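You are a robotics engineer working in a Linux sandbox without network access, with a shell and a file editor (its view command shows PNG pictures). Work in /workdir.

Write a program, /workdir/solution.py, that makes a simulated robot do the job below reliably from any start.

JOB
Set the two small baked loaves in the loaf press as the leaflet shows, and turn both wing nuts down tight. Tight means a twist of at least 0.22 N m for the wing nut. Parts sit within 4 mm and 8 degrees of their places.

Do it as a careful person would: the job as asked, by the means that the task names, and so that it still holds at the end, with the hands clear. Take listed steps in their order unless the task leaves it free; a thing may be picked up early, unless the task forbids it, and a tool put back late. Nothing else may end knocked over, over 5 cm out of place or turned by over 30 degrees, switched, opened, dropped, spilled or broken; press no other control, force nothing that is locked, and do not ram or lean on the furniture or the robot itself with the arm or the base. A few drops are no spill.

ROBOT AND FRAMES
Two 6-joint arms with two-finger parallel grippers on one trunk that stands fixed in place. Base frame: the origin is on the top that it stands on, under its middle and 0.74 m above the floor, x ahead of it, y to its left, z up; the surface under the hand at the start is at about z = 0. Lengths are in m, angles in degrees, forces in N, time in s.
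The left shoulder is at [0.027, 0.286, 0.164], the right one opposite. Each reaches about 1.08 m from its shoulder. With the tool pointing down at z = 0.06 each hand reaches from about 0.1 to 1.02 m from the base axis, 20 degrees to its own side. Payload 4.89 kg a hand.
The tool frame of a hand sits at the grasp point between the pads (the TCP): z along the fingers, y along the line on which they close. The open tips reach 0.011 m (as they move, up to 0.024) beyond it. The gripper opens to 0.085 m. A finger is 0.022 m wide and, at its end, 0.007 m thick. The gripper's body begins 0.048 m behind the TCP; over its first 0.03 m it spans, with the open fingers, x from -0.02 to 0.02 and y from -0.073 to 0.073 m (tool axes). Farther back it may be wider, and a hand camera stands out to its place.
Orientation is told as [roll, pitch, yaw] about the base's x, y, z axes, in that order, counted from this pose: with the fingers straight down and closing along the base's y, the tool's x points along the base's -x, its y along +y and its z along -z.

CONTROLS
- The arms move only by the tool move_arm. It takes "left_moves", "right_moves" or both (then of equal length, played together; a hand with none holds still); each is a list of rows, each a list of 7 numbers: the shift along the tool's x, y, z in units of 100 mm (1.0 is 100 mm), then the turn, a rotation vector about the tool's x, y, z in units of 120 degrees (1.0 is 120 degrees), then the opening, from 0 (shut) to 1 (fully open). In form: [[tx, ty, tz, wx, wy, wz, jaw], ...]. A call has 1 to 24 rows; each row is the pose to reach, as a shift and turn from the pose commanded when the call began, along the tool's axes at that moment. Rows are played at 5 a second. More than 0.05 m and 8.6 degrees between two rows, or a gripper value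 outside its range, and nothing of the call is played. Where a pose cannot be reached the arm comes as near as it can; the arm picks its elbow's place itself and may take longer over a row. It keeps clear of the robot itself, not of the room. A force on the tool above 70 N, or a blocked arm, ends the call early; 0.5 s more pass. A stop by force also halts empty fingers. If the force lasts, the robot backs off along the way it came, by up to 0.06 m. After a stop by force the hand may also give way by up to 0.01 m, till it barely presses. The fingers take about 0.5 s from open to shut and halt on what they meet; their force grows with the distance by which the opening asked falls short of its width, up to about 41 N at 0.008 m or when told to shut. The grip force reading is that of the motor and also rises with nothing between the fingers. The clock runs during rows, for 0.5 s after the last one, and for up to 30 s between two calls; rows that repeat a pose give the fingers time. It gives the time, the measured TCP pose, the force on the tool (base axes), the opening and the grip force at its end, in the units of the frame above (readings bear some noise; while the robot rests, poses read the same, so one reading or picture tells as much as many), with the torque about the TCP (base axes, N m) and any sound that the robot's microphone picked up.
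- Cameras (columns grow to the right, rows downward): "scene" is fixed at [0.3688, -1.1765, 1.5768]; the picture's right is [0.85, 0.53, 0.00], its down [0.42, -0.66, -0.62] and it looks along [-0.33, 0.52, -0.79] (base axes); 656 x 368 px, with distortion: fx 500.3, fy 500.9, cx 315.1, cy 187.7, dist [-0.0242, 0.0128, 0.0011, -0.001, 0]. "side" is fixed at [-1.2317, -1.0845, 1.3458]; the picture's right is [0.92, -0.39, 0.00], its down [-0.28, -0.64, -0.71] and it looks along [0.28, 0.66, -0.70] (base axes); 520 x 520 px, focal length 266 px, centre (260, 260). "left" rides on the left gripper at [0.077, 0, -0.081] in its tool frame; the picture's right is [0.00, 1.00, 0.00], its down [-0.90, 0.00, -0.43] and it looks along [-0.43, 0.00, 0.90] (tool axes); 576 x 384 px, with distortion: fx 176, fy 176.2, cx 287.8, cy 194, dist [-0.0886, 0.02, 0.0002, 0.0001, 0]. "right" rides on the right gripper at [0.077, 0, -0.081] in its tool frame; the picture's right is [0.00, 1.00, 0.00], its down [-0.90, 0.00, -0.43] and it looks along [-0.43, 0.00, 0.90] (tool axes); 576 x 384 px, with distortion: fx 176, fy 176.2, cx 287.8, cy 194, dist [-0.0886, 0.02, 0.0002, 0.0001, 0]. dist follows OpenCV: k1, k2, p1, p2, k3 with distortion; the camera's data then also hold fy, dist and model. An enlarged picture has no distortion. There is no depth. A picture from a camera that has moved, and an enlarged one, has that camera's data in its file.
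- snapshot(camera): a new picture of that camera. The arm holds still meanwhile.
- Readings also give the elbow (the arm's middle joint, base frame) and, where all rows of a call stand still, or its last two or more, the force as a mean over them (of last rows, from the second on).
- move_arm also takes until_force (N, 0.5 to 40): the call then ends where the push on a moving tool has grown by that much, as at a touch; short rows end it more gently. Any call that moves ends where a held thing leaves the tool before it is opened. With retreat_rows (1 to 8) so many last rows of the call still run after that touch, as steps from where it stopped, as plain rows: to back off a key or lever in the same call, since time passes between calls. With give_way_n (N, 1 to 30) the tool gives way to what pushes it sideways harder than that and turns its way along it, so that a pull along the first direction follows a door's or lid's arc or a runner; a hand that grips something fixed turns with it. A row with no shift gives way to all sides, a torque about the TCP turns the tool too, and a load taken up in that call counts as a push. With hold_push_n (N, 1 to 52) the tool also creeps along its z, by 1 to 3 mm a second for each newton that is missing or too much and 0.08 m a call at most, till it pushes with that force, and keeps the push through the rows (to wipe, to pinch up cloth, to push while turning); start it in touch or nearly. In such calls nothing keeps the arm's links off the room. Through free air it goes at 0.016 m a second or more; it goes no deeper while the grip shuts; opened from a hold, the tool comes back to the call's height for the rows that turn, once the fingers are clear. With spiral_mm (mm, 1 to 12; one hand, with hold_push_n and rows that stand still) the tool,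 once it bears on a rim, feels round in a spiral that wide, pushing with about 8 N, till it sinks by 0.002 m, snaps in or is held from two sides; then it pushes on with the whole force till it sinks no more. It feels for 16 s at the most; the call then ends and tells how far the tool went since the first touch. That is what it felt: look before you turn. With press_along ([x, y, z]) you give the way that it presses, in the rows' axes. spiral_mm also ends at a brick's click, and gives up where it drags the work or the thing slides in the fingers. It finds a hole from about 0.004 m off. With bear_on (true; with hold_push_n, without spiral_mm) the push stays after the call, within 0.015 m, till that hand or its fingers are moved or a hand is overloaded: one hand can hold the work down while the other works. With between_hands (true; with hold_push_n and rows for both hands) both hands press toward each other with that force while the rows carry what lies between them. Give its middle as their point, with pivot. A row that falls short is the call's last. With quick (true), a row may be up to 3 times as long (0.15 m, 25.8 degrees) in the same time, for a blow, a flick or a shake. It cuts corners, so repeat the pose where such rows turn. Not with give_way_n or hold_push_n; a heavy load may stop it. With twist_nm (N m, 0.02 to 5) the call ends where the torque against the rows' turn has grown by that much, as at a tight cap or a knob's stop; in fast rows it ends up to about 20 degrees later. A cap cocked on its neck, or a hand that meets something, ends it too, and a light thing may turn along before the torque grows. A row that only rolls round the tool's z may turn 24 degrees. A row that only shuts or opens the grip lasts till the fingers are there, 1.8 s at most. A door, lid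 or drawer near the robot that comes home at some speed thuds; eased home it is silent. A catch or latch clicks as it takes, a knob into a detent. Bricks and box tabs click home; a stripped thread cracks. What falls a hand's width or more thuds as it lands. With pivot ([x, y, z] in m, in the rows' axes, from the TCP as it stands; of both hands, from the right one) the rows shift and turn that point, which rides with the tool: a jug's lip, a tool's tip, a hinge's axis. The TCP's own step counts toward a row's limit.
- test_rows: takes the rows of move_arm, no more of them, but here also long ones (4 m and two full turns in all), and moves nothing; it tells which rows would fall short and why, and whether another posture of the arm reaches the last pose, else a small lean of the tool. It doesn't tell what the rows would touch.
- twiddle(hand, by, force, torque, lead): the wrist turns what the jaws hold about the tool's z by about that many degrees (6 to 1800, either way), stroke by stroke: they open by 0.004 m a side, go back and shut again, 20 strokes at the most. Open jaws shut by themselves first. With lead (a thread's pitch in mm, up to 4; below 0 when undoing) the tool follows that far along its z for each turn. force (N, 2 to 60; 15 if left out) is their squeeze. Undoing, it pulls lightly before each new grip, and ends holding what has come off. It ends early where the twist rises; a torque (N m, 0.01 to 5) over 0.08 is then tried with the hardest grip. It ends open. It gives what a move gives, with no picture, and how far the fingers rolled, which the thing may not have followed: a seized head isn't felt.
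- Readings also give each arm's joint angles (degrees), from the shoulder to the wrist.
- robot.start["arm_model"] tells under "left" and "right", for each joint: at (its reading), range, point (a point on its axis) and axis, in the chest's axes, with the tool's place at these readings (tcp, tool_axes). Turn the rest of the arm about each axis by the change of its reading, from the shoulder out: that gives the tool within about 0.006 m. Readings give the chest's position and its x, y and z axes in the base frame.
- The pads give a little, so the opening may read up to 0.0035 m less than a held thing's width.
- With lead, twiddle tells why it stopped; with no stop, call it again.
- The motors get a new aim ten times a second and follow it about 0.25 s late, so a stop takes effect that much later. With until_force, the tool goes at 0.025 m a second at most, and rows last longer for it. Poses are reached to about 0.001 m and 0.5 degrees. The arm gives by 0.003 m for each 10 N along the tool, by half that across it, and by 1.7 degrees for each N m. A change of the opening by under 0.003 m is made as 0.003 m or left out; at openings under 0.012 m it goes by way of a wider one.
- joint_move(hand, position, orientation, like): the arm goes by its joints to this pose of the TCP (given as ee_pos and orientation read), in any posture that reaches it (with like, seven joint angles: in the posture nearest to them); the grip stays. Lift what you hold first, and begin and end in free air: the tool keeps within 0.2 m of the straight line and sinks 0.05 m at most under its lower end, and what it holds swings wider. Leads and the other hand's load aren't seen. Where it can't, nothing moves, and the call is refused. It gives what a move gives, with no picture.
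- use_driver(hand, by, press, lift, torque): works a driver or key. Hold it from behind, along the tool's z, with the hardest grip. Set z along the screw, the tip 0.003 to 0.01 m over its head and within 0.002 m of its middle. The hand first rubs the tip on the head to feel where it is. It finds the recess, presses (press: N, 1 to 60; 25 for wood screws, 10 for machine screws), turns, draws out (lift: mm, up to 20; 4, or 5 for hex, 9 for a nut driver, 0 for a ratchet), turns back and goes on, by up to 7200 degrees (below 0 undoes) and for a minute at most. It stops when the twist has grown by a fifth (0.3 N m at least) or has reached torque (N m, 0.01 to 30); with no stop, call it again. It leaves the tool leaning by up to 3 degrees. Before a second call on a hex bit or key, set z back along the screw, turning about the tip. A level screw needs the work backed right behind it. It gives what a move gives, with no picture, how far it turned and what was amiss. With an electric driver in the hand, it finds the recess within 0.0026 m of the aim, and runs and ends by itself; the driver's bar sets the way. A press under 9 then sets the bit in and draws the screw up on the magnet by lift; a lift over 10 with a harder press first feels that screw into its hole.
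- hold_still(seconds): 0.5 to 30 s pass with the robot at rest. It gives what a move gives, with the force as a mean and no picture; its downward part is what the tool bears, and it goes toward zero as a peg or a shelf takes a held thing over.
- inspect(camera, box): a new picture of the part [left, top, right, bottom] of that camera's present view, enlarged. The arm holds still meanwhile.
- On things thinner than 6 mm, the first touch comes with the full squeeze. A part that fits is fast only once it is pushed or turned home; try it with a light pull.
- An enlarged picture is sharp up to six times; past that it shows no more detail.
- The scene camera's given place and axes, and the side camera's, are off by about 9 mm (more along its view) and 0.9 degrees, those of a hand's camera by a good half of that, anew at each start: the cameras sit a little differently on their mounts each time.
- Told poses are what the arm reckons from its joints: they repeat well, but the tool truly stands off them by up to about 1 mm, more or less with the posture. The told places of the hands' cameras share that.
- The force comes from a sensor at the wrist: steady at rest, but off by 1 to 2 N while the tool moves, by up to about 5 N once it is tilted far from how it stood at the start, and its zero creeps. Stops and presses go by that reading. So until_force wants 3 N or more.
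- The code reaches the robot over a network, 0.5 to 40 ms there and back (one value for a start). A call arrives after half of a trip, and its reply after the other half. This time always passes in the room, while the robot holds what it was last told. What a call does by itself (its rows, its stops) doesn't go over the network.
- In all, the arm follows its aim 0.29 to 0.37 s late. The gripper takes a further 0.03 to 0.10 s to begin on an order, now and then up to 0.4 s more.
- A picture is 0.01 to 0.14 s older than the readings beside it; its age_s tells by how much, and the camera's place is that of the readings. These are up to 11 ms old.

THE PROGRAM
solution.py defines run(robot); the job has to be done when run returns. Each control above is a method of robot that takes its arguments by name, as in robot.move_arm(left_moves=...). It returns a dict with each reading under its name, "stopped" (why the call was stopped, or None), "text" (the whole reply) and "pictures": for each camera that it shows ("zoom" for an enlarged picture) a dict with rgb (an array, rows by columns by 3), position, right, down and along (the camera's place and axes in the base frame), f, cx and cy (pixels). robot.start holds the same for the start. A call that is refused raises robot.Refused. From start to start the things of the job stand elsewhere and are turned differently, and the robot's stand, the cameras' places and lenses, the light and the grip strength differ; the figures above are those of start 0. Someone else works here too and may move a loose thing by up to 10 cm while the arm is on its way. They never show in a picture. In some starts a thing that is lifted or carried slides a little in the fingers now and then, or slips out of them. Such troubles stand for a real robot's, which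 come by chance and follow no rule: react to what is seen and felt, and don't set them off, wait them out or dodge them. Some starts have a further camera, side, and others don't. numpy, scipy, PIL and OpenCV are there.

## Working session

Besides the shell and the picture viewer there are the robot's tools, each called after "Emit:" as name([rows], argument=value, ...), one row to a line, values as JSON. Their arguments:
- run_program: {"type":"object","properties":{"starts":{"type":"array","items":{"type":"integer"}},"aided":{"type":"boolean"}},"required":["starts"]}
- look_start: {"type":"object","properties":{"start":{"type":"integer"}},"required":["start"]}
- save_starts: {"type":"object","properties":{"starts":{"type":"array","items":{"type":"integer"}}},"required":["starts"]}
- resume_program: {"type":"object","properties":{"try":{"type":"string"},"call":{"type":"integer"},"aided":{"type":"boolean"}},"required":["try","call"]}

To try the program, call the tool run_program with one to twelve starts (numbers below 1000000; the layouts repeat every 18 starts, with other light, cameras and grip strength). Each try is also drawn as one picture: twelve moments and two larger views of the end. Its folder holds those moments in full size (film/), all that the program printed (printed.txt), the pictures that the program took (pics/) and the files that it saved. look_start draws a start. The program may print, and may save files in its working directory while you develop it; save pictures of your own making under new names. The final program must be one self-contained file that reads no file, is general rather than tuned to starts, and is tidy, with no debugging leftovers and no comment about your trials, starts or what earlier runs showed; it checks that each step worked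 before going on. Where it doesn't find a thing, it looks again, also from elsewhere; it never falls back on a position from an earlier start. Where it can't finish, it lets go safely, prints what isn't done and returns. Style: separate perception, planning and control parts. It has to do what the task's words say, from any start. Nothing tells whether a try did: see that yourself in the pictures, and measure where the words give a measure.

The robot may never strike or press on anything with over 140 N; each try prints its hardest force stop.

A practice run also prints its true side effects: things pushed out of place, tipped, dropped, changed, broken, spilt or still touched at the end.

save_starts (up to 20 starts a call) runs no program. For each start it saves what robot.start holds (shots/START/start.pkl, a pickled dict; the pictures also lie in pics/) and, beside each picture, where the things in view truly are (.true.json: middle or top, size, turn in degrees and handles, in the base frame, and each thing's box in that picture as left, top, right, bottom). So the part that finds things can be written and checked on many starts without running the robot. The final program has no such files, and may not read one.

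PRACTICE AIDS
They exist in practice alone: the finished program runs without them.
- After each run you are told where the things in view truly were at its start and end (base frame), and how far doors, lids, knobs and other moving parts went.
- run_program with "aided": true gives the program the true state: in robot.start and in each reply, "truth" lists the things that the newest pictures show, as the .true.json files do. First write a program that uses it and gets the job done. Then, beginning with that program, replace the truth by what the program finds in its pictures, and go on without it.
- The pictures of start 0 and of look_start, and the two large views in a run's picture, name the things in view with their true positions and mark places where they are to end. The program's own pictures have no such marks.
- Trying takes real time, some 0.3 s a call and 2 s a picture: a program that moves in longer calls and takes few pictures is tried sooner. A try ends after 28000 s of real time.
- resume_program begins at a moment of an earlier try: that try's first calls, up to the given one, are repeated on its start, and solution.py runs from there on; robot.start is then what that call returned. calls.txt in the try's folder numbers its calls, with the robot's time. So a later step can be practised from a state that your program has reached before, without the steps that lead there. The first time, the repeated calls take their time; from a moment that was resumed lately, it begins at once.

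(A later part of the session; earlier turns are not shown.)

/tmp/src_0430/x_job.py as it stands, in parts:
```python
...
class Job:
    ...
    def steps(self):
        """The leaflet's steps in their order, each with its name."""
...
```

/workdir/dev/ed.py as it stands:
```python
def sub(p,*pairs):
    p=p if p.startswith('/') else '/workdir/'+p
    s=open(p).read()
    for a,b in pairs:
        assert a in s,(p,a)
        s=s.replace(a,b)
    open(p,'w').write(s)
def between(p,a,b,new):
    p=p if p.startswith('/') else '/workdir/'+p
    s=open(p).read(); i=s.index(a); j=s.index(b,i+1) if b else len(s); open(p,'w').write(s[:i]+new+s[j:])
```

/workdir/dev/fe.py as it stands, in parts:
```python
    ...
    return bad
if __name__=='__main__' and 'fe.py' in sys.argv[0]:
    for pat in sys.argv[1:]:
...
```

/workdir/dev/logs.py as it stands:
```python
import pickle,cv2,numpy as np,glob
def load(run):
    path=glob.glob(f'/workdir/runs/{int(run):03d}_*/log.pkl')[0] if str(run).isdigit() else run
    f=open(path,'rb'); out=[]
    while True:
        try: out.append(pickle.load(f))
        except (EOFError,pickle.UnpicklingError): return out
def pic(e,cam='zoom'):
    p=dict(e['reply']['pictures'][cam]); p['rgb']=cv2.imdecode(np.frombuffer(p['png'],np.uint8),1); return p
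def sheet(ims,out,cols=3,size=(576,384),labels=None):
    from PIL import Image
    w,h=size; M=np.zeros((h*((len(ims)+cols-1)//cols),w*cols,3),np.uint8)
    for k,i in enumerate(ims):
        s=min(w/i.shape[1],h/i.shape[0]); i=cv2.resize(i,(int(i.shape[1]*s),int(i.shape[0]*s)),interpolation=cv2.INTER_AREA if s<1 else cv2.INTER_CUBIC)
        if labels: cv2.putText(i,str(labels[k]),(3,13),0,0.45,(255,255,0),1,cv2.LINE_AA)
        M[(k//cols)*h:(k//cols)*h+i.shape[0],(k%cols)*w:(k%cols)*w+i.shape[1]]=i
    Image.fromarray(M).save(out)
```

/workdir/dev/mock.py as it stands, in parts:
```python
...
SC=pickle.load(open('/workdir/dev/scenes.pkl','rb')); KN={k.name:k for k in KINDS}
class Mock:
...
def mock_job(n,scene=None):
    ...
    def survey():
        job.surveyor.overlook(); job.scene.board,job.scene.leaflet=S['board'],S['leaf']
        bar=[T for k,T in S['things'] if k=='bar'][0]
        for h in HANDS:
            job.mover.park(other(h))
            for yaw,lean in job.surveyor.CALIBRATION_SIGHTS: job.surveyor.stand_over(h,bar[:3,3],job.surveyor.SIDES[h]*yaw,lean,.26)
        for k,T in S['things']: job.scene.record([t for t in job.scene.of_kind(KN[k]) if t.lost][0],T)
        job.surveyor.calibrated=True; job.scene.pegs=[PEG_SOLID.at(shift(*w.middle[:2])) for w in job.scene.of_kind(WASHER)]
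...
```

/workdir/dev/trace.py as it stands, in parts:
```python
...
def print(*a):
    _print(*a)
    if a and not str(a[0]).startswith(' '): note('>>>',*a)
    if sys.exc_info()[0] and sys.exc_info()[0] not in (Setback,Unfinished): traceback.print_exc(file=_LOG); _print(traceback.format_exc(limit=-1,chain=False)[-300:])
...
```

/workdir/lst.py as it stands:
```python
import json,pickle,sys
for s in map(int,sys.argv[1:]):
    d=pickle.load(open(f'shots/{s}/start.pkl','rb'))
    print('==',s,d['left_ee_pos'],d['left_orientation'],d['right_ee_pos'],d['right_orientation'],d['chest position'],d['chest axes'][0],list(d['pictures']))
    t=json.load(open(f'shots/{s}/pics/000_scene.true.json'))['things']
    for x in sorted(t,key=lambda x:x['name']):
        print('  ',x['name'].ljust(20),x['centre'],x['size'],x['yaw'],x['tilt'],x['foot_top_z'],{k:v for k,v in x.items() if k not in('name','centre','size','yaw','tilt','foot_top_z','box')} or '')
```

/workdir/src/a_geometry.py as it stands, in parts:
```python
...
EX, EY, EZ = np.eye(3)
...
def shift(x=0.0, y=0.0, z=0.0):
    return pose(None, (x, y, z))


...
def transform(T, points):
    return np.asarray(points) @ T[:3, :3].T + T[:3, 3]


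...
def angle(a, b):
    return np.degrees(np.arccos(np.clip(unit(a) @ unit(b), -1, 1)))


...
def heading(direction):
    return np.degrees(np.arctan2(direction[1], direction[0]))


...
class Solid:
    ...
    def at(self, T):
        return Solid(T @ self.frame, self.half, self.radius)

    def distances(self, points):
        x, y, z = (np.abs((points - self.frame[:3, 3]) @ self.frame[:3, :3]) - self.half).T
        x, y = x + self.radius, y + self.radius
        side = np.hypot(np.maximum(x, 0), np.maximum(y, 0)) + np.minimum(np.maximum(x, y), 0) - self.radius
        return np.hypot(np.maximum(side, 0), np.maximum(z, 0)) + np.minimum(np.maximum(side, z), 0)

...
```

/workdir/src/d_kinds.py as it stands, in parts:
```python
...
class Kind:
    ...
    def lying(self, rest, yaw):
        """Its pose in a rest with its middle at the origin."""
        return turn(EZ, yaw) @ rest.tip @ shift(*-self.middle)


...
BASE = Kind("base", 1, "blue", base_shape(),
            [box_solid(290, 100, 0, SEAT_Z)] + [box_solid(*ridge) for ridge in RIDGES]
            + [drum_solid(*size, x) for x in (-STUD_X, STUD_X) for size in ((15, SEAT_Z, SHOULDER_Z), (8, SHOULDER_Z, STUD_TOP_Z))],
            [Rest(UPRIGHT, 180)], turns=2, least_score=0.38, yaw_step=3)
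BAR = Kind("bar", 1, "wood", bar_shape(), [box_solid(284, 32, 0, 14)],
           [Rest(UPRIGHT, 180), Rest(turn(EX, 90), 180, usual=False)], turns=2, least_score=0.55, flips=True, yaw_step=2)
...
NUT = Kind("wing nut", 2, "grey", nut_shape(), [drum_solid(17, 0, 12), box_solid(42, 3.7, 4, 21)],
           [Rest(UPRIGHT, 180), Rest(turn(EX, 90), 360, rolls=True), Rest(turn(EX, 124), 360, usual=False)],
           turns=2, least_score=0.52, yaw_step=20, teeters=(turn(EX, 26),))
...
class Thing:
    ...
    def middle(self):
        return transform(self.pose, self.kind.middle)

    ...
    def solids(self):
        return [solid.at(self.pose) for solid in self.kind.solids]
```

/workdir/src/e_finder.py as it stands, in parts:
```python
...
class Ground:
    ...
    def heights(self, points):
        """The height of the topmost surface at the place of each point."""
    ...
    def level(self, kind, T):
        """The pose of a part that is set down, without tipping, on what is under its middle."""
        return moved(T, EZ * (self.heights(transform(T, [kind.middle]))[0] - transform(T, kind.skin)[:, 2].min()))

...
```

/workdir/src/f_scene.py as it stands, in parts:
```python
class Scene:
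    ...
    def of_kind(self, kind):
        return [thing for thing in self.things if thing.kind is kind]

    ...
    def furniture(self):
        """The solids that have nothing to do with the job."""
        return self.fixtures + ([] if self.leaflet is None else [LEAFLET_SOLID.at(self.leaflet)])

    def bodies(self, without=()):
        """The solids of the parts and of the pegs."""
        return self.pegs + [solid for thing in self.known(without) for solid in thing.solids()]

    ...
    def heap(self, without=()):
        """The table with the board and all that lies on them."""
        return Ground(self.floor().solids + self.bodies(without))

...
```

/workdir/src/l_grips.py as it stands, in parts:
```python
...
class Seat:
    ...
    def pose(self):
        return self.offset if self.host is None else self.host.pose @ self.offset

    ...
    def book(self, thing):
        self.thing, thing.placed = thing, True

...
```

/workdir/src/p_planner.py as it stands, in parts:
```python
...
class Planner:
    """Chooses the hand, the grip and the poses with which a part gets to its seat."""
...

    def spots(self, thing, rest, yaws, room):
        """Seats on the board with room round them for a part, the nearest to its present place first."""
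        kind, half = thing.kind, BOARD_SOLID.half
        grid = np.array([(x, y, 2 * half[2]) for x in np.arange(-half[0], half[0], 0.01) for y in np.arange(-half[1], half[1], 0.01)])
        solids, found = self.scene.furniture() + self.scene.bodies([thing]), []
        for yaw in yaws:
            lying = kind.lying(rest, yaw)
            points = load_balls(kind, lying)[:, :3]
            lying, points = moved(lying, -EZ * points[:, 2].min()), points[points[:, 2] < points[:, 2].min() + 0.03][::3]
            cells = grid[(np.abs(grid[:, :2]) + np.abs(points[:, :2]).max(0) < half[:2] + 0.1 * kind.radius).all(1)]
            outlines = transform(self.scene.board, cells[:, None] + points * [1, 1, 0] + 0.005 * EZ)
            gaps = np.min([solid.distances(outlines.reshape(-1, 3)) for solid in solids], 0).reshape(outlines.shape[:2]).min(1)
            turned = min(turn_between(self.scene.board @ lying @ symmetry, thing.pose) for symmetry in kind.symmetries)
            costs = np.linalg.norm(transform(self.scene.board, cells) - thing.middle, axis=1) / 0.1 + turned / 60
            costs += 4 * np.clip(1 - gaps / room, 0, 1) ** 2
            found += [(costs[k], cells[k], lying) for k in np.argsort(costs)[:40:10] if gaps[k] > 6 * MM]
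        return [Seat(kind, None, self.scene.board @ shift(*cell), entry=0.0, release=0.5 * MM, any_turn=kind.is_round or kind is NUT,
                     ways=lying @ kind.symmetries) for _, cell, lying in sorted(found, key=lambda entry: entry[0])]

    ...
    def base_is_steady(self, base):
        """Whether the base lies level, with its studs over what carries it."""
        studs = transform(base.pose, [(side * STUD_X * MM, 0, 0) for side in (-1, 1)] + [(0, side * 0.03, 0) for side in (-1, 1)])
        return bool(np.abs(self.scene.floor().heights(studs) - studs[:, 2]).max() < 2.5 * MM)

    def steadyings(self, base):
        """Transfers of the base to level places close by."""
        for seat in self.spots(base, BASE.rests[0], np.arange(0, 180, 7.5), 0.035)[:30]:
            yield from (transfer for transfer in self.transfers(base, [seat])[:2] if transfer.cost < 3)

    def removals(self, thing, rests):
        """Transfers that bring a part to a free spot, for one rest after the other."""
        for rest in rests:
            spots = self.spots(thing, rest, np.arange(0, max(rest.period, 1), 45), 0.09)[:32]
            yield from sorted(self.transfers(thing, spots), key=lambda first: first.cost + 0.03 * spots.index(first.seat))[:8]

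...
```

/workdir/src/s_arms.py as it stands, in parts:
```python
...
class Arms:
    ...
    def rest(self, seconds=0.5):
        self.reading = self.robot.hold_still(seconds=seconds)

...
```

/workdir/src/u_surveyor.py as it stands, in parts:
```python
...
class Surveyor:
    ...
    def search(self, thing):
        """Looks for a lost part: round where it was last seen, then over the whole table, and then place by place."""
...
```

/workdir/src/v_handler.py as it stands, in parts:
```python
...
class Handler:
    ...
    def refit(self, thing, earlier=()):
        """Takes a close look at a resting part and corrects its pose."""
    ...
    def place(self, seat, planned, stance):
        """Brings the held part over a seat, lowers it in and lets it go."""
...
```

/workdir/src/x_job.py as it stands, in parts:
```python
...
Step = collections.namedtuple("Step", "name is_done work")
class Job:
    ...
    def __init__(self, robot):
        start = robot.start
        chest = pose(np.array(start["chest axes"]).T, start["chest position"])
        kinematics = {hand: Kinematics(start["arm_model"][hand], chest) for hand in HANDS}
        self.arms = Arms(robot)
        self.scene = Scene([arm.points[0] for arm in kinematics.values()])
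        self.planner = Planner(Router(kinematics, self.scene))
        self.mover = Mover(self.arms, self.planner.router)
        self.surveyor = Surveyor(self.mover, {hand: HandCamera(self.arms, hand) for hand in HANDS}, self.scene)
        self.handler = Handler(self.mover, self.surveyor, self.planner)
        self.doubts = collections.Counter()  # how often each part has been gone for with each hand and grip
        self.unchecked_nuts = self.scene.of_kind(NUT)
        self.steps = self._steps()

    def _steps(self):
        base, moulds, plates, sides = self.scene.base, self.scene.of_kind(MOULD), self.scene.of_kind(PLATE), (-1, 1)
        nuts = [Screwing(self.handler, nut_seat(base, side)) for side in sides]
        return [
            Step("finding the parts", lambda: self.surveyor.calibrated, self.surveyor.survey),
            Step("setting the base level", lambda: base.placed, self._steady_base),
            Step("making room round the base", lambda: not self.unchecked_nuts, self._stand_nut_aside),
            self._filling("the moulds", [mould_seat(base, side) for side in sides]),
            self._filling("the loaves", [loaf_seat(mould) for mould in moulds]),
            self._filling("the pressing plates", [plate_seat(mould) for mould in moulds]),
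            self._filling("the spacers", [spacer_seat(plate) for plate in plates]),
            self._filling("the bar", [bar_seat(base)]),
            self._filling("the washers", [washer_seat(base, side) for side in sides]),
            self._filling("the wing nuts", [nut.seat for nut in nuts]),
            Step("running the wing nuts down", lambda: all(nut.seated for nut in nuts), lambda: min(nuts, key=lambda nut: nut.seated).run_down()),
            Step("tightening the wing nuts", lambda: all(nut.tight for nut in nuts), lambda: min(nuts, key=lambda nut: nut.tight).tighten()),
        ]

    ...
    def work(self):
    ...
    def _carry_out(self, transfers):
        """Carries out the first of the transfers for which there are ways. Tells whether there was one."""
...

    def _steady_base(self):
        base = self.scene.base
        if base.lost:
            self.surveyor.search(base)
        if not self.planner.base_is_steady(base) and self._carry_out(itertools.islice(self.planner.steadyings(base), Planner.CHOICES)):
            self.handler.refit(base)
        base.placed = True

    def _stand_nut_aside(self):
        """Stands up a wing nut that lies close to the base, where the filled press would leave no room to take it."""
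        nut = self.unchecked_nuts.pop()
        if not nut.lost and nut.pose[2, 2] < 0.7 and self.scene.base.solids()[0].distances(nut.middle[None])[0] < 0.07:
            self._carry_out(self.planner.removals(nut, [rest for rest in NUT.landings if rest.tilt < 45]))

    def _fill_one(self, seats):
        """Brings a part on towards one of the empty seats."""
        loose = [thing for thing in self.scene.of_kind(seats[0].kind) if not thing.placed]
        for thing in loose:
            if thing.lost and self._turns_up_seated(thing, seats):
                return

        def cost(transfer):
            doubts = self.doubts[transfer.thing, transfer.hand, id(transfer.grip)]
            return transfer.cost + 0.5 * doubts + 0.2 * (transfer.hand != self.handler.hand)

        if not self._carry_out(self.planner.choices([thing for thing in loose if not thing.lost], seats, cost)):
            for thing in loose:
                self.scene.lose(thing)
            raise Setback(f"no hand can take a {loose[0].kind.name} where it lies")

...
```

```bash
cd /workdir; python3 lst.py 15 1; cat /tmp/m2.txt | tail -1
```

```text
== 15 [0.6024, 0.2157, 0.2936] [0.0, 0.0, 0.0] [0.4816, -0.2877, 0.3447] [0.0, 0.0, 0.0] [0.0001, 0.0002, 0.164] [1.0, 0.0, 0.0] ['scene', 'right', 'left', 'side']
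   black washer         [0.47, 0.185, 0.022] [0.024, 0.024, 0.004] -90.0 0 [0.02, 0.024] 
   black washer         [0.47, 0.13, 0.022] [0.024, 0.024, 0.004] -90.0 0 [0.02, 0.024] 
   green board          [0.365, 0.045, 0.013] [0.68, 0.31, 0.025] -90.0 0 [0.0, 0.025] 
   loaf press leaflet   [0.626, 0.065, 0.133] [0.42, 0.193, 0.265] -90.0 0 [0.0, 0.265] 
   press bar            [0.397, 0.045, 0.019] [0.284, 0.032, 0.014] -90.0 0 [0.012, 0.026] 
   press base           [0.181, 0.026, 0.076] [0.29, 0.1, 0.137] -70.0 5 [-0.001, 0.153] 
   press mould          [0.403, 0.4, 0.036] [0.092, 0.058, 0.054] 173.0 16 [0.0, 0.072] 
   press mould          [0.436, 0.28, 0.039] [0.092, 0.058, 0.054] -150.0 0 [0.012, 0.066] 
   pressing plate       [0.396, -0.151, 0.027] [0.083, 0.049, 0.029] -8.0 0 [0.012, 0.041] 
   pressing plate       [0.555, -0.279, 0.015] [0.083, 0.049, 0.029] 81.0 0 [0.0, 0.029] 
   small baked loaf     [0.385, -0.275, 0.032] [0.082, 0.048, 0.04] 71.0 0 [0.012, 0.052] 
   small baked loaf     [0.193, -0.227, 0.029] [0.082, 0.048, 0.04] 32.0 14 [-0.002, 0.059] 
   wing nut             [0.327, 0.02, 0.021] [0.042, 0.017, 0.021] -178.0 90 [0.012, 0.029] 
   wing nut             [0.348, 0.127, 0.021] [0.042, 0.017, 0.021] 86.0 90 [0.012, 0.029] 
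   wooden spacer        [0.184, 0.364, 0.015] [0.032, 0.032, 0.03] -94.0 90 [-0.006, 0.036] 
   wooden spacer        [0.28, 0.252, 0.027] [0.032, 0.032, 0.03] -142.0 0 [0.012, 0.042] 
== 1 [0.5471, 0.1248, 0.2731] [0.0, 0.0, 0.0] [0.6283, -0.4202, 0.338] [0.0, 0.0, 0.0] [0.0001, 0.0, 0.1639] [1.0, 0.0, 0.0] ['scene', 'right', 'left', 'side']
   black washer         [0.47, 0.185, 0.022] [0.024, 0.024, 0.004] -90.0 0 [0.02, 0.024] 
   black washer         [0.47, 0.13, 0.022] [0.024, 0.024, 0.004] -90.0 0 [0.02, 0.024] 
   green board          [0.365, 0.045, 0.013] [0.68, 0.31, 0.025] -90.0 0 [0.0, 0.025] 
   loaf press leaflet   [0.625, 0.045, 0.133] [0.42, 0.193, 0.265] -90.0 0 [0.0, 0.265] 
   press bar            [0.397, 0.045, 0.019] [0.284, 0.032, 0.014] -90.0 0 [0.012, 0.026] 
   press base           [0.218, 0.041, 0.078] [0.29, 0.1, 0.137] -178.0 1 [0.008, 0.149] 
   press mould          [0.49, 0.323, 0.039] [0.092, 0.058, 0.054] -78.0 0 [0.012, 0.066] 
   press mould          [0.382, 0.362, 0.039] [0.092, 0.058, 0.054] 86.0 0 [0.012, 0.066] 
   pressing plate       [0.473, -0.11, 0.027] [0.083, 0.049, 0.029] -90.0 0 [0.012, 0.041] 
   pressing plate       [0.492, -0.262, 0.027] [0.083, 0.049, 0.029] 144.0 0 [0.012, 0.041] 
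   small baked loaf     [0.373, -0.275, 0.032] [0.082, 0.048, 0.04] -38.0 0 [0.012, 0.052] 
   small baked loaf     [0.182, -0.109, 0.02] [0.082, 0.048, 0.04] 94.0 0 [0.0, 0.04] 
   wing nut             [0.334, -0.165, 0.021] [0.042, 0.017, 0.021] 89.0 90 [0.012, 0.029] 
   wing nut             [0.378, -0.175, 0.021] [0.042, 0.017, 0.021] 34.0 90 [0.012, 0.029] 
   wooden spacer        [0.309, 0.405, 0.015] [0.032, 0.032, 0.03] -107.0 0 [0.0, 0.03] 
   wooden spacer        [0.193, 0.347, 0.015] [0.032, 0.032, 0.03] 116.0 0 [0.0, 0.03] 
70  bas:l*[[ 0.045 -0.   ] 17] mou:l mou:l loa:r(1.8,30/30) loa:r(1.9,31/30) pla:r pla:r spa:l spa:l(1.5,30/30) bar:l was:l was:l win:l win:r(3.2,0/64)* win:r | rows 3100 calls 501 cpu 49
```

Emit:
look_start(start=33)

```text
t: 0.0
left_ee_pos: [0.5487, 0.1156, 0.3226]
left_orientation: [0.0, 0.1, 0.1]
left_contact_force: [0.0, 0.0, 0.0]
left_ft_torque: [0.0, 0.0, 0.0]
left_finger_gap: 0.0851
left_grip_force: 0.1
left_joint angles: [18.5, 9.3, 0.0, 83.4, 92.6, 89.9, 18.6]
left_elbow: [0.1229, 0.3921, 0.5831]
right_ee_pos: [0.5491, -0.3404, 0.2797]
right_orientation: [-0.1, 0.0, 0.0]
right_contact_force: [0.0, 0.0, 0.0]
right_ft_torque: [0.0, 0.0, 0.0]
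right_finger_gap: 0.0851
right_grip_force: 0.1
right_joint angles: [-6.4, -1.3, 0.0, 101.2, 99.9, 90.1, -6.5]
right_elbow: [0.051, -0.412, 0.589]
chest position: [-0.0001, -0.0, 0.1641]
chest axes: [[1.0, 0.0004, 0.0], [-0.0004, 1.0, 0.0], [0.0, 0.0, 1.0]]
pictures: runs/028_start33/pics/000_scene.png, runs/028_start33/pics/000_right.png, runs/028_start33/pics/000_left.png, runs/028_start33/pics/000_side.png
```

View /workdir/runs/028_start33/pics/000_scene.png

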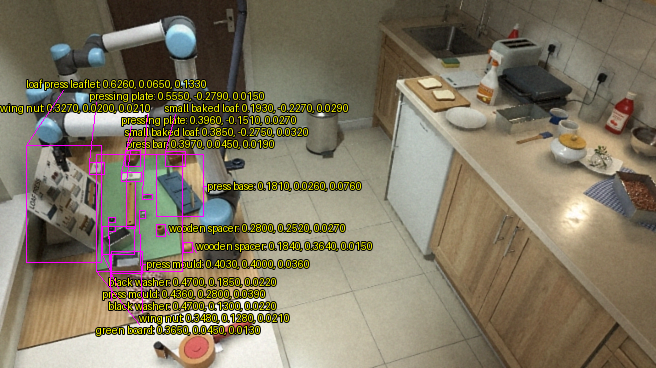

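```bash
cd /workdir && cat > /tmp/t33.py <<'E'
import sys; sys.argv=['x']
exec(open('/workdir/dev/mock.py').read())
m,job=mock_job(33); job.ROUNDS=2
try: job.work()
except Unfinished as e: print(e)
print(job.line)
for t in job.scene.things:
    if t.kind in (NUT,BASE,BAR): print(t.kind.name,t.middle.round(3),round(heading(t.pose[:3,0])),round(angle(t.pose[:3,2],EZ)),round(heading(t.pose[:3,2])),t.placed,t.lost)
for k,T in SC[33]['things']:
    if k in('wing nut','base'): print(k,transform(T,KN[k].middle).round(3),round(heading(T[:3,0])),round(angle(T[:3,2],EZ)),round(heading(T[:3,2])))
E
python3 /tmp/t33.py
```

```text
Setback: no hand can take a wing nut where it lies.
it has been tried too often
 bas:l*[[ 0.062 -0.022] 20] win:r(3.2,0/64)* mou:l mou:l loa:r(1.7,29/30) loa:r(3.0,42/30) pla:r pla:r spa:l spa:l(3.1,46/45) bar:l was:l was:l win:l
base [0.25  0.005 0.079] -90 0 80 True False
bar [0.25  0.005 0.117] -90 0 80 True False
wing nut [0.249 0.13  0.146] 60 0 80 True False
wing nut [0.327 0.02  0.02 ] -177 90 93 False True
base [0.181 0.026 0.076] 110 5 -180
wing nut [0.347 0.128 0.02 ] 87 90 -3
wing nut [0.327 0.02  0.02 ] -177 90 93
```

```bash
cd /workdir && cat > /tmp/e1.py <<'E'
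exec(open('/workdir/dev/ed.py').read())
sub('src/x_job.py',
("""        self.unchecked_nuts = self.scene.of_kind(NUT)
""",""),
("""            Step("making room round the base", lambda: not self.unchecked_nuts, self._stand_nut_aside),
""",""))
between('src/x_job.py','    def _steady_base(self):','    def _fill_one(self, seats):','''    def _steady_base(self):
        base = self.scene.base
        if base.lost:
            self.surveyor.search(base)
        if not self.planner.base_is_steady(base):
            for transfer in itertools.islice(self.planner.steadyings(base), 1):
                self._make_room(transfer.seat.pose @ transfer.place.variant)
            if self._carry_out(itertools.islice(self.planner.steadyings(base), Planner.CHOICES)):
                self.handler.refit(base)
        self._make_room(base.pose)
        base.placed = True

    def _make_room(self, place):
        """Stands aside the wing nuts that lie so close to the base's place that the filled press would hem them in."""
        slab, standing = BASE.solids[0].at(place), [rest for rest in NUT.landings if rest.tilt < 45]
        for nut in self.scene.of_kind(NUT):
            if nut.pose is None or sum(self.doubts[key] for key in self.doubts if nut in key) > 3:
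                continue
            if nut.lost:
                self.surveyor.search(nut)
            if nut.pose[2, 2] < 0.7 and slab.distances(nut.middle[None])[0] < 0.07:
                self._carry_out(self.planner.removals(nut, standing, [slab]))

''')
sub('src/p_planner.py',
("def spots(self, thing, rest, yaws, room):","def spots(self, thing, rest, yaws, room, reserved=()):"),
("solids, found = self.scene.furniture() + self.scene.bodies([thing]), []","solids, found = [*self.scene.furniture(), *self.scene.bodies([thing]), *reserved], []"),
("def removals(self, thing, rests):","def removals(self, thing, rests, reserved=()):"),
("np.arange(0, max(rest.period, 1), 45), 0.09)[:32]","np.arange(0, max(rest.period, 1), 45), 0.09, reserved)[:32]"))
E
cat dev/ed.py; python3 /tmp/e1.py; grep -n "_fill_one(self" src/x_job.py; (python3 dev/mock.py 33 19 > /tmp/m1.txt 2>&1 &); python3 dev/mock.py 31 22; sleep 45; cat /tmp/m1.txt; cat dev/trace.py dev/rec.py
```

```text
def sub(p,*pairs):
    p=p if p.startswith('/') else '/workdir/'+p
    s=open(p).read()
    for a,b in pairs:
        assert a in s,(p,a)
        s=s.replace(a,b)
    open(p,'w').write(s)
def between(p,a,b,new):
    p=p if p.startswith('/') else '/workdir/'+p
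    s=open(p).read(); i=s.index(a); j=s.index(b,i+1) if b else len(s); open(p,'w').write(s[:i]+new+s[j:])
109:    def _fill_one(self, seats):
31  win:l(2.9,0/64)* bas:l*[[ 0.062 -0.009] 29] mou:l mou:l loa:r(1.7,30/30) loa:r(1.8,30/30) pla:r pla:r spa:l spa:l(3.1,46/45) bar:l was:l was:l win:l win:l(3.2,0/64)* win:l | rows 3161 calls 518 cpu 57
22  win:l(7.0,12/52)* win:r(4.2,0/64)* mou:l mou:l loa:r(1.7,29/30) loa:r(1.8,31/30) pla:r pla:r spa:l spa:l(1.9,22/45) bar:l was:l was:l win:l win:r | rows 3181 calls 506 cpu 34
33  win:l(3.2,0/64)* win:l(2.9,0/64)* bas:l*[[ 0.062 -0.012] 20] mou:l mou:l loa:r(1.7,29/30) loa:r(3.0,42/30) pla:r pla:r spa:l spa:l(3.1,46/45) bar:l was:l was:l win:l win:l(4.0,0/0) | rows 3192 calls 518 cpu 42
19  bas:l*[[0.051 0.004] 84] mou:l mou:l loa:r(1.7,30/30) loa:r(2.0,29/30) pla:r pla:r spa:l spa:l(1.4,30/30) bar:l was:l was:l win:r(3.0,0/64)* win:r win:r(2.7,0/64)* win:r | rows 3264 calls 523 cpu 85
import time,sys,pickle,traceback
_R=[None]; _LOG=open('notes.txt','w')
def note(*a,loud=False):
    t=_R[0].last.get('t',0) if _R[0] else 0
    line=f"{t:5.0f} #{_R[0].n} "+' '.join(str(x) for x in a); _LOG.write(line+'\n'); _LOG.flush()
np.set_printoptions(precision=1,suppress=True,linewidth=200)
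NAMES={'base':'base','bar':'bar','mould':'mould','plate':'plate','loaf':'baked loaf','spacer':'spacer','washer':'washer','wing nut':'nut'}
def true_err(kind,T):
    tr=[t for t in _R[0].truth if NAMES[kind.name] in t['name'] and 'leaflet' not in t['name']]
    if not tr: return '-'
    m=transform(T,kind.middle); c=min(tr,key=lambda t:np.linalg.norm(m-t['centre']))
    tilt=angle(T[:3,2],EZ); tilt=min(tilt,180-tilt) if kind.flips else tilt
    return f"err{(m-c['centre'])*1e3} yaw{(heading(T[:3,0])-c['yaw']+90)%180-90 if kind.turns==2 else 0:.1f} tilt{tilt:.1f}/{c['tilt']}"
def wrap(cls,name,before=None,after=None):
    f=getattr(cls,name)
    def g(self,*a,**k):
        if before: before(self,*a,**k)
        r=f(self,*a,**k)
        if after: after(self,r,*a,**k)
        return r
    setattr(cls,name,g)
_FITS=open('fits.pkl','wb')
def _fitted(s,r,thing,views,guess,reach,hold):
    who=sys._getframe(2).f_code.co_name; v=views[0]
    pickle.dump(dict(n=_R[0].n-1,who=who,kind=thing.kind.name,guess=guess,pose=r.pose,score=r.score,seen=r.seen,reach=reach,hold=hold,cam=v.camera,tool=v.tool,f=v.f,centre=v.centre,green=v.green,nviews=len(views),things=[(t.kind.name,t.pose,t is thing) for t in s.known()],leaflet=s.leaflet,board=s.board),_FITS); _FITS.flush()
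    if not(who=='_measure_hold' and reach>3*MM) and who!='<genexpr>': note('  fit',who,thing.kind.name,f'{r.score:.2f} seen{r.seen:.2f} d',difference(r.pose,guess)*np.r_[[1e3]*3,[57.3]*3],true_err(thing.kind,r.pose))
wrap(Scene,'fitted',after=_fitted)
wrap(Handler,'pick',before=lambda s,t:note('PICK',t.thing.kind.name,t.hand,t.thing.middle*1e3,f'cost {t.grip.cost:.1f}+{t.pick.cost:.1f}+{t.place.cost:.1f} tilt {angle(t.pick.tool[:3,2],-EZ):.0f}/{angle(t.place.tool[:3,2],-EZ):.0f}','STAGE'*(t.seat.host is None)),
     after=lambda s,r,t:note('  held gap',round(s.arms.gap(s.hand)*1e3,1),'N',s.arms.squeeze(s.hand),'F',s.arms.force(s.hand)))
wrap(Handler,'_measure_hold',before=lambda s,v:setattr(s,'_b',s.mover.load.in_hand),after=lambda s,r,v:note('  in hand d',difference(s.mover.load.in_hand,s._b)*np.r_[[1e3]*3,[57.3]*3]))
wrap(Handler,'unload',before=lambda s:note('UNLOAD'))
_tl=top_likeness
def top_likeness(*a):
    r=_tl(*a); note(f'  likeness {r:.2f}'); return r
wrap(Mover,'feel',before=lambda s,h,*a:setattr(s,'_f',s.arms.force(h)),after=lambda s,r,h,T,*a:note('  feel',r,'left',(s.arms.pose(h)-T)[:3,3]*1e3,'dF',s.arms.force(h)-s._f))
wrap(Mover,'rehearses',after=lambda s,r,t:r or note('  rehearsal fails',t.thing.kind.name,t.hand,round(t.cost,1)))
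wrap(Arms,'can_play',after=lambda s,r,h,p:r or note('  cannot play',_R[0].text[:150]))
wrap(Surveyor,'search',before=lambda s,t:note('SEARCH',t.kind.name,None if t.pose is None else t.middle*1e3),after=lambda s,r,t:note('  found',t.middle*1e3,true_err(t.kind,t.pose)))
wrap(Surveyor,'_examine',before=lambda s,t:note('  EXAMINE',t.middle*1e3,true_err(t.kind,t.pose)))
wrap(Scene,'lose',before=lambda s,t:sys._getframe(2).f_code.co_name=='_find_lost' and note('  GONE',t.kind.name,t.middle*1e3))
wrap(Surveyor,'refresh',before=lambda s:note('REFRESH'),after=lambda s,r:note('  lost',[t.kind.name for t in s.scene.things if t.lost]))
wrap(Surveyor,'survey',after=lambda s,r:note('SURVEYED',[t.kind.name for t in s.scene.things if t.lost],[(s.cameras[h].mount-s.cameras[h].told_mount)[:3,3]*1e3 for h in HANDS]))
wrap(Screwing,'_look',after=lambda s,r:note('  nut height',round(s.height*1e3,1),'yaw',round(s.yaw),true_err(NUT,s.nut.pose)))
wrap(Screwing,'_turn',after=lambda s,r,g,a,b,step,**k:step<20 and note('  turn',round(a),round(b),k or '',(r or '')[-30:],'tw',s.arms.torque(s.handler.hand)[2],'F',s.arms.force(s.handler.hand),'h',round(s.height*1e3,1),'gap',round(s.arms.gap(s.handler.hand)*1e3,1)))
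_print=print
def print(*a):
    _print(*a)
    if a and not str(a[0]).startswith(' '): note('>>>',*a)
    if sys.exc_info()[0] and sys.exc_info()[0] not in (Setback,Unfinished): traceback.print_exc(file=_LOG); _print(traceback.format_exc(limit=-1,chain=False)[-300:])
_run=run
def run(robot):
    t0=time.time(); _R[0]=robot=Recorder(robot)
    try: _run(robot)
    except Exception: traceback.print_exc(file=_LOG); _print(traceback.format_exc(limit=-1,chain=False)[-300:])
    note('END real',round(time.time()-t0))
class Recorder:
    """dev only: logs every call and reply to log.pkl (pictures as PNG bytes)"""
    def __init__(s,robot):
        s._r=robot; s.start=robot.start; s.Refused=robot.Refused; s.f=open('log.pkl','wb'); s.tag=None; s.n=0; s.truth=[]; s.last={}; s.truths=[]
        s._put('start',{},robot.start)
    def _put(s,name,kw,r):
        import pickle,cv2
        q={k:v for k,v in r.items() if k!='pictures'}
        if r.get('pictures'): s.truth=r.get('truth') or []; s.truths.append(s.truth)
        s.text=r.get('text','')
        if 't' in r: s.last=q
        q['pictures']={c:{**{k:v for k,v in p.items() if k!='rgb'},'png':cv2.imencode('.png',p['rgb'])[1].tobytes()} for c,p in r.get('pictures',{}).items()}
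        pickle.dump(dict(name=name,kw=kw,reply=q,tag=s.tag,n=s.n),s.f); s.f.flush(); s.n+=1
    def __getattr__(s,name):
        def call(**kw):
            r=getattr(s._r,name)(**kw); s._put(name,kw,r); return r
        return call
```

```bash
cd /workdir && cat > dev/drop.py <<'E'
"""drop.py KIND[,KIND] N [rest indices]: can the planner get a dropped part to its seat?"""
import sys; A=sys.argv[1:]; sys.argv=['x']
exec(open('/workdir/dev/mock.py').read())
ORDER=['mould','loaf','plate','spacer','bar','washer','wing nut']
def staged(n,kind):
    m,job=mock_job(n); job.surveyor.survey(); job.scene.base.placed=True
    for name,step in zip(ORDER,job.steps[2:]):
        seats=[c.cell_contents for c in step.is_done.__closure__ if isinstance(c.cell_contents,list)][0]
        things=job.scene.of_kind(KN[name])
        for seat,thing in list(zip(seats,things))[name==kind and len(seats)>1:] if not(name==kind=='bar') else []:
            thing.pose=seat.pose; seat.book(thing)
        if name==kind: return m,job,step,things[0],seats[0]
if __name__=='__main__':
  rng=np.random.default_rng(int(os.environ.get('SEED',0)))
  for kind in A[0].split(','):
    K=KN[kind.replace('_',' ')]
    for ri,rest in enumerate(K.rests):
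        if rest.raised or (len(A)>2 and str(ri) not in A[2].split(',')): continue
        for i in range(int(A[1])):
            n=rng.choice([20,24,25,63,64,65,68]); m,job,step,thing,seat=staged(n,K.name); near=os.environ.get('NEAR')
            while True:
                p=np.r_[seat.pose[:2,3]+rng.uniform(-.12,.12,2),0] if near else np.r_[rng.uniform(.18,.5),rng.uniform(-.35,.38),0]
                T=shift(*p)@K.lying(rest,rng.uniform(0,360)); heap=job.scene.heap([thing])
                T=heap.level(K,T)
                pts=transform(T,K.skin)
                if pts[:,2].min()<(.04 if near else .02) and abs(job.scene.heap([thing]).heights(transform(T,K.centre)[None])[0]-pts[:,2].min())<.002 and min(s.distances(pts).min() for s in job.scene.furniture())>.003: break
            thing.pose=T; t0=time.time(); out='ok'; d=job.scene.base.solids()[0].distances(pts).min()
            try:
                for k in range(6):
                    if step.is_done(): break
                    step.work()
                else: out='LOOP'
            except Setback as e: out='FAIL '+str(e)[:25]
            print(K.name,ri,f'tilt{rest.tilt:.0f}',n,p[:2].round(2),f'z{pts[:,2].min()*1e3:.0f} d{d*1e3:.0f}',out,job.line,round(time.time()-t0),flush=True)
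E
grep -n "^import\|^from" dev/sv.py src/a_geometry.py | head -20; sed -i 's/^import sys; A=/import sys,os; A=/' dev/drop.py; (timeout 560 python3 dev/drop.py mould,loaf 3 > /tmp/m1.txt 2>&1 &); timeout 560 python3 dev/drop.py plate,washer,bar,spacer 3 > /tmp/m2.txt 2>&1; sleep 5; cat /tmp/m1.txt /tmp/m2.txt
```

```text
dev/sv.py:2:import json,time
src/a_geometry.py:1:import collections
src/a_geometry.py:2:import functools
src/a_geometry.py:3:import itertools
src/a_geometry.py:4:from dataclasses import dataclass, replace
src/a_geometry.py:6:import cv2
src/a_geometry.py:7:import numpy as np
src/a_geometry.py:8:from scipy import ndimage
src/a_geometry.py:9:from scipy.linalg import block_diag
src/a_geometry.py:10:from scipy.spatial import ConvexHull
src/a_geometry.py:11:from scipy.spatial.transform import Rotation
mould 0 tilt0 65 [ 0.27 -0.32] z0 d238 ok  mou:r 1
mould 0 tilt0 64 [0.44 0.32] z12 d109 ok  mou:l 2
mould 0 tilt0 68 [0.35 0.33] z12 d270 ok  mou:l 2
mould 1 tilt180 65 [ 0.41 -0.22] z12 d162 LOOP  mou:r(5.9,45/45)* mou:r(4.6,35/35)* mou:r(4.6,35/35)* mou:r(4.6,35/35)* mou:r(4.6,35/35)* mou:r(4.6,35/35)* 19
mould 1 tilt180 20 [ 0.38 -0.07] z12 d37 LOOP  win:r* bar:l* bar:l* bar:l* bar:l* bar:l* 45
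mould 1 tilt180 63 [0.34 0.3 ] z12 d69 LOOP  mou:l(6.2,45/45)* mou:l(4.6,35/35)* mou:l(4.6,35/35)* mou:l(4.6,35/35)* mou:l(4.6,35/35)* mou:l(4.6,35/35)* 24
mould 2 tilt90 63 [ 0.36 -0.12] z12 d0 ok  mou:r(5.9,45/45)* mou:r 11
mould 2 tilt90 25 [0.25 0.1 ] z12 d-8 LOOP  bar:r* was:l* was:l* win:l* win:l* win:l* 28
mould 2 tilt90 25 [0.32 0.23] z12 d68 LOOP  was:l* bar:r* bar:r* bar:r* bar:r* bar:r* 27
mould 3 tilt90 65 [ 0.2  -0.05] z12 d-8 ok  loa:r(1.3,30/30)* mou:r(6.1,45/45)* mou:r 19
mould 3 tilt90 68 [ 0.37 -0.13] z12 d85 ok  mou:r(8.0,45/45)* mou:r 12
mould 3 tilt90 20 [0.24 0.34] z12 d45 ok  mou:l(6.0,45/45)* mou:l 10
mould 4 tilt90 64 [0.38 0.33] z12 d112 ok  mou:l(4.3,60/30) 1
mould 4 tilt90 20 [0.38 0.38] z12 d127 LOOP  mou:l(4.5,35/35)* mou:l(4.5,35/35)* mou:l(4.5,35/35)* mou:l(4.5,35/35)* mou:l(4.5,35/35)* mou:l(4.5,35/35)* 23
mould 4 tilt90 20 [0.42 0.01] z12 d96 ok  mou:r(6.6,35/55)* mou:r 11
mould 5 tilt90 63 [ 0.43 -0.05] z12 d55 ok  mou:l(3.6,60/30) 1
mould 5 tilt90 65 [ 0.48 -0.27] z0 d244 ok  mou:r(3.6,60/30) 1
mould 5 tilt90 64 [0.48 0.36] z12 d173 ok  mou:l(3.3,60/30) 1
loaf 0 tilt0 20 [ 0.33 -0.18] z12 d98 ok  loa:r(1.8,30/30) 1
loaf 0 tilt0 68 [0.32 0.33] z12 d272 ok  loa:l(1.9,30/30) 2
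loaf 0 tilt0 65 [ 0.38 -0.33] z-0 d245 ok  loa:r(1.8,30/30) 1
loaf 1 tilt90 65 [0.19 0.2 ] z12 d-9 LOOP  spa:l* bar:l* bar:l* bar:l* bar:l* bar:l* 18
loaf 1 tilt90 68 [0.2  0.26] z12 d193 ok  loa:l(3.3,40/50) 1
loaf 1 tilt90 68 [ 0.29 -0.04] z12 d1 LOOP  bar:l* win:l* bar:l* bar:l* bar:l* bar:l* 37
loaf 2 tilt90 20 [ 0.26 -0.17] z12 d94 ok  loa:r(6.9,45/45)* loa:r(1.8,30/30) 14
loaf 2 tilt90 63 [ 0.25 -0.26] z12 d135 ok  loa:r(6.8,45/45)* loa:r(1.7,30/30) 13
loaf 2 tilt90 65 [0.36 0.24] z12 d39 ok  loa:l(7.0,45/45)* loa:l(1.7,30/30) 11
plate 0 tilt0 65 [ 0.27 -0.32] z-0 d242 ok  pla:r 2
plate 0 tilt0 64 [0.44 0.32] z12 d113 ok  pla:l 3
plate 0 tilt0 68 [0.35 0.33] z12 d274 ok  pla:l 3
plate 1 tilt131 65 [ 0.41 -0.22] z12 d166 ok  pla:r(6.3,31/50)* pla:r 25
plate 1 tilt131 20 [ 0.38 -0.07] z12 d41 ok  pla:r(6.4,41/40)* pla:r 31
plate 1 tilt131 63 [0.34 0.3 ] z12 d88 ok  pla:l(6.8,31/50)* pla:l 22
plate 2 tilt149 63 [ 0.36 -0.12] z12 d9 LOOP  pla:r(3.4,16/16)* pla:r(3.4,16/16)* pla:r(3.4,16/16)* pla:r(3.4,16/16)* pla:r(3.4,16/16)* pla:r(3.4,16/16)* 39
plate 2 tilt149 25 [0.25 0.1 ] z12 d-9 ok  pla:l(5.9,44/45)* pla:l 30
plate 2 tilt149 25 [0.32 0.23] z12 d72 ok  pla:l(5.7,44/45)* pla:l 30
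plate 3 tilt180 65 [ 0.2  -0.05] z12 d-3 ok  pla:r(3.5,15/16)* pla:r(6.5,34/55)* pla:r 33
plate 3 tilt180 68 [ 0.37 -0.13] z12 d89 ok  pla:r(8.3,65/55)* pla:r 25
plate 3 tilt180 20 [0.24 0.34] z12 d51 LOOP  spa:l* spa:l* spa:l* spa:l* spa:l* spa:l* 40
washer 1 tilt0 64 [0.38 0.33] z12 d130 ok  was:l(1.3,0/0) 1
washer 1 tilt0 20 [0.38 0.38] z12 d148 ok  was:l(1.2,0/0) 1
washer 1 tilt0 20 [0.42 0.01] z12 d116 ok  was:r(1.3,0/0) 0
bar 0 tilt0 63 [ 0.43 -0.05] z12 d65 ok  bar:r 1
bar 0 tilt0 65 [ 0.48 -0.27] z0 d200 ok  bar:r 1
bar 0 tilt0 64 [0.48 0.36] z12 d138 ok  bar:l 1
bar 1 tilt90 20 [ 0.33 -0.18] z12 d-2 LOOP  win:r* win:r* win:r* win:r* win:r* win:r* 38
bar 1 tilt90 68 [0.32 0.33] z12 d250 FAIL no hand can take a bar wh  1
bar 1 tilt90 65 [ 0.38 -0.33] z0 d172 FAIL no hand can take a bar wh  1
spacer 0 tilt0 65 [0.19 0.2 ] z12 d-6 LOOP  bar:l* bar:l* bar:l* bar:l* bar:l* bar:l* 40
spacer 0 tilt0 68 [0.2  0.26] z12 d213 ok  spa:r 1
spacer 0 tilt0 68 [ 0.29 -0.04] z12 d25 ok  spa:r 2
spacer 1 tilt90 20 [ 0.26 -0.17] z12 d102 ok  spa:l(3.3,45/45) 2
spacer 1 tilt90 63 [ 0.25 -0.26] z12 d140 ok  spa:r(3.1,45/45) 1
spacer 1 tilt90 65 [0.36 0.24] z12 d43 ok  was:l* was:l* bar:l* spa:l(3.0,45/45) 19
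```

```bash
cd /workdir && cat /tmp/d1.py | head -30; python3 /tmp/d1.py 2>&1 | tail -40 | cut -c1-220
```

```text
import sys,re; sys.path.insert(0,'/workdir/dev')
from logs import *
import numpy as np
np.set_printoptions(precision=0,suppress=True,linewidth=200)
for run in sys.argv[1:]:
    L=load(f'/workdir/runs/{run}/log.pkl'); N=open(f'/workdir/runs/{run}/notes.txt').read().split('\n')
    for i,l in enumerate(N):
        if 'not between the fingers' in l and 'loaf' not in l:
            n=int(re.search(r'#(\d+)',l)[1]); p=[x for x in N[:i] if 'PICK' in x][-1]; h='left' if ' left ' in p else 'right'
            print(run,p[:110])
            for e in L[n-5:n]:
                r=e['reply']
                if 't' in r: print('   ',e['n'],e['name'],len(e['kw'].get(h+'_moves',[])),round(r['t'],1),np.array(r[h+'_ee_pos'])*1e3,round(r[h+'_finger_gap']*1e3,1),(r['stopped'] or '')[:40],r.get('sound') or '', re.findall(r'[^\n]*(?:thud|sound)[^\n]*',r['text']))
            for x in N[i+1:i+8]:
                if 'found' in x or 'finds_seated' in x or 'PICK' in x: print('     ',x[:120])
```

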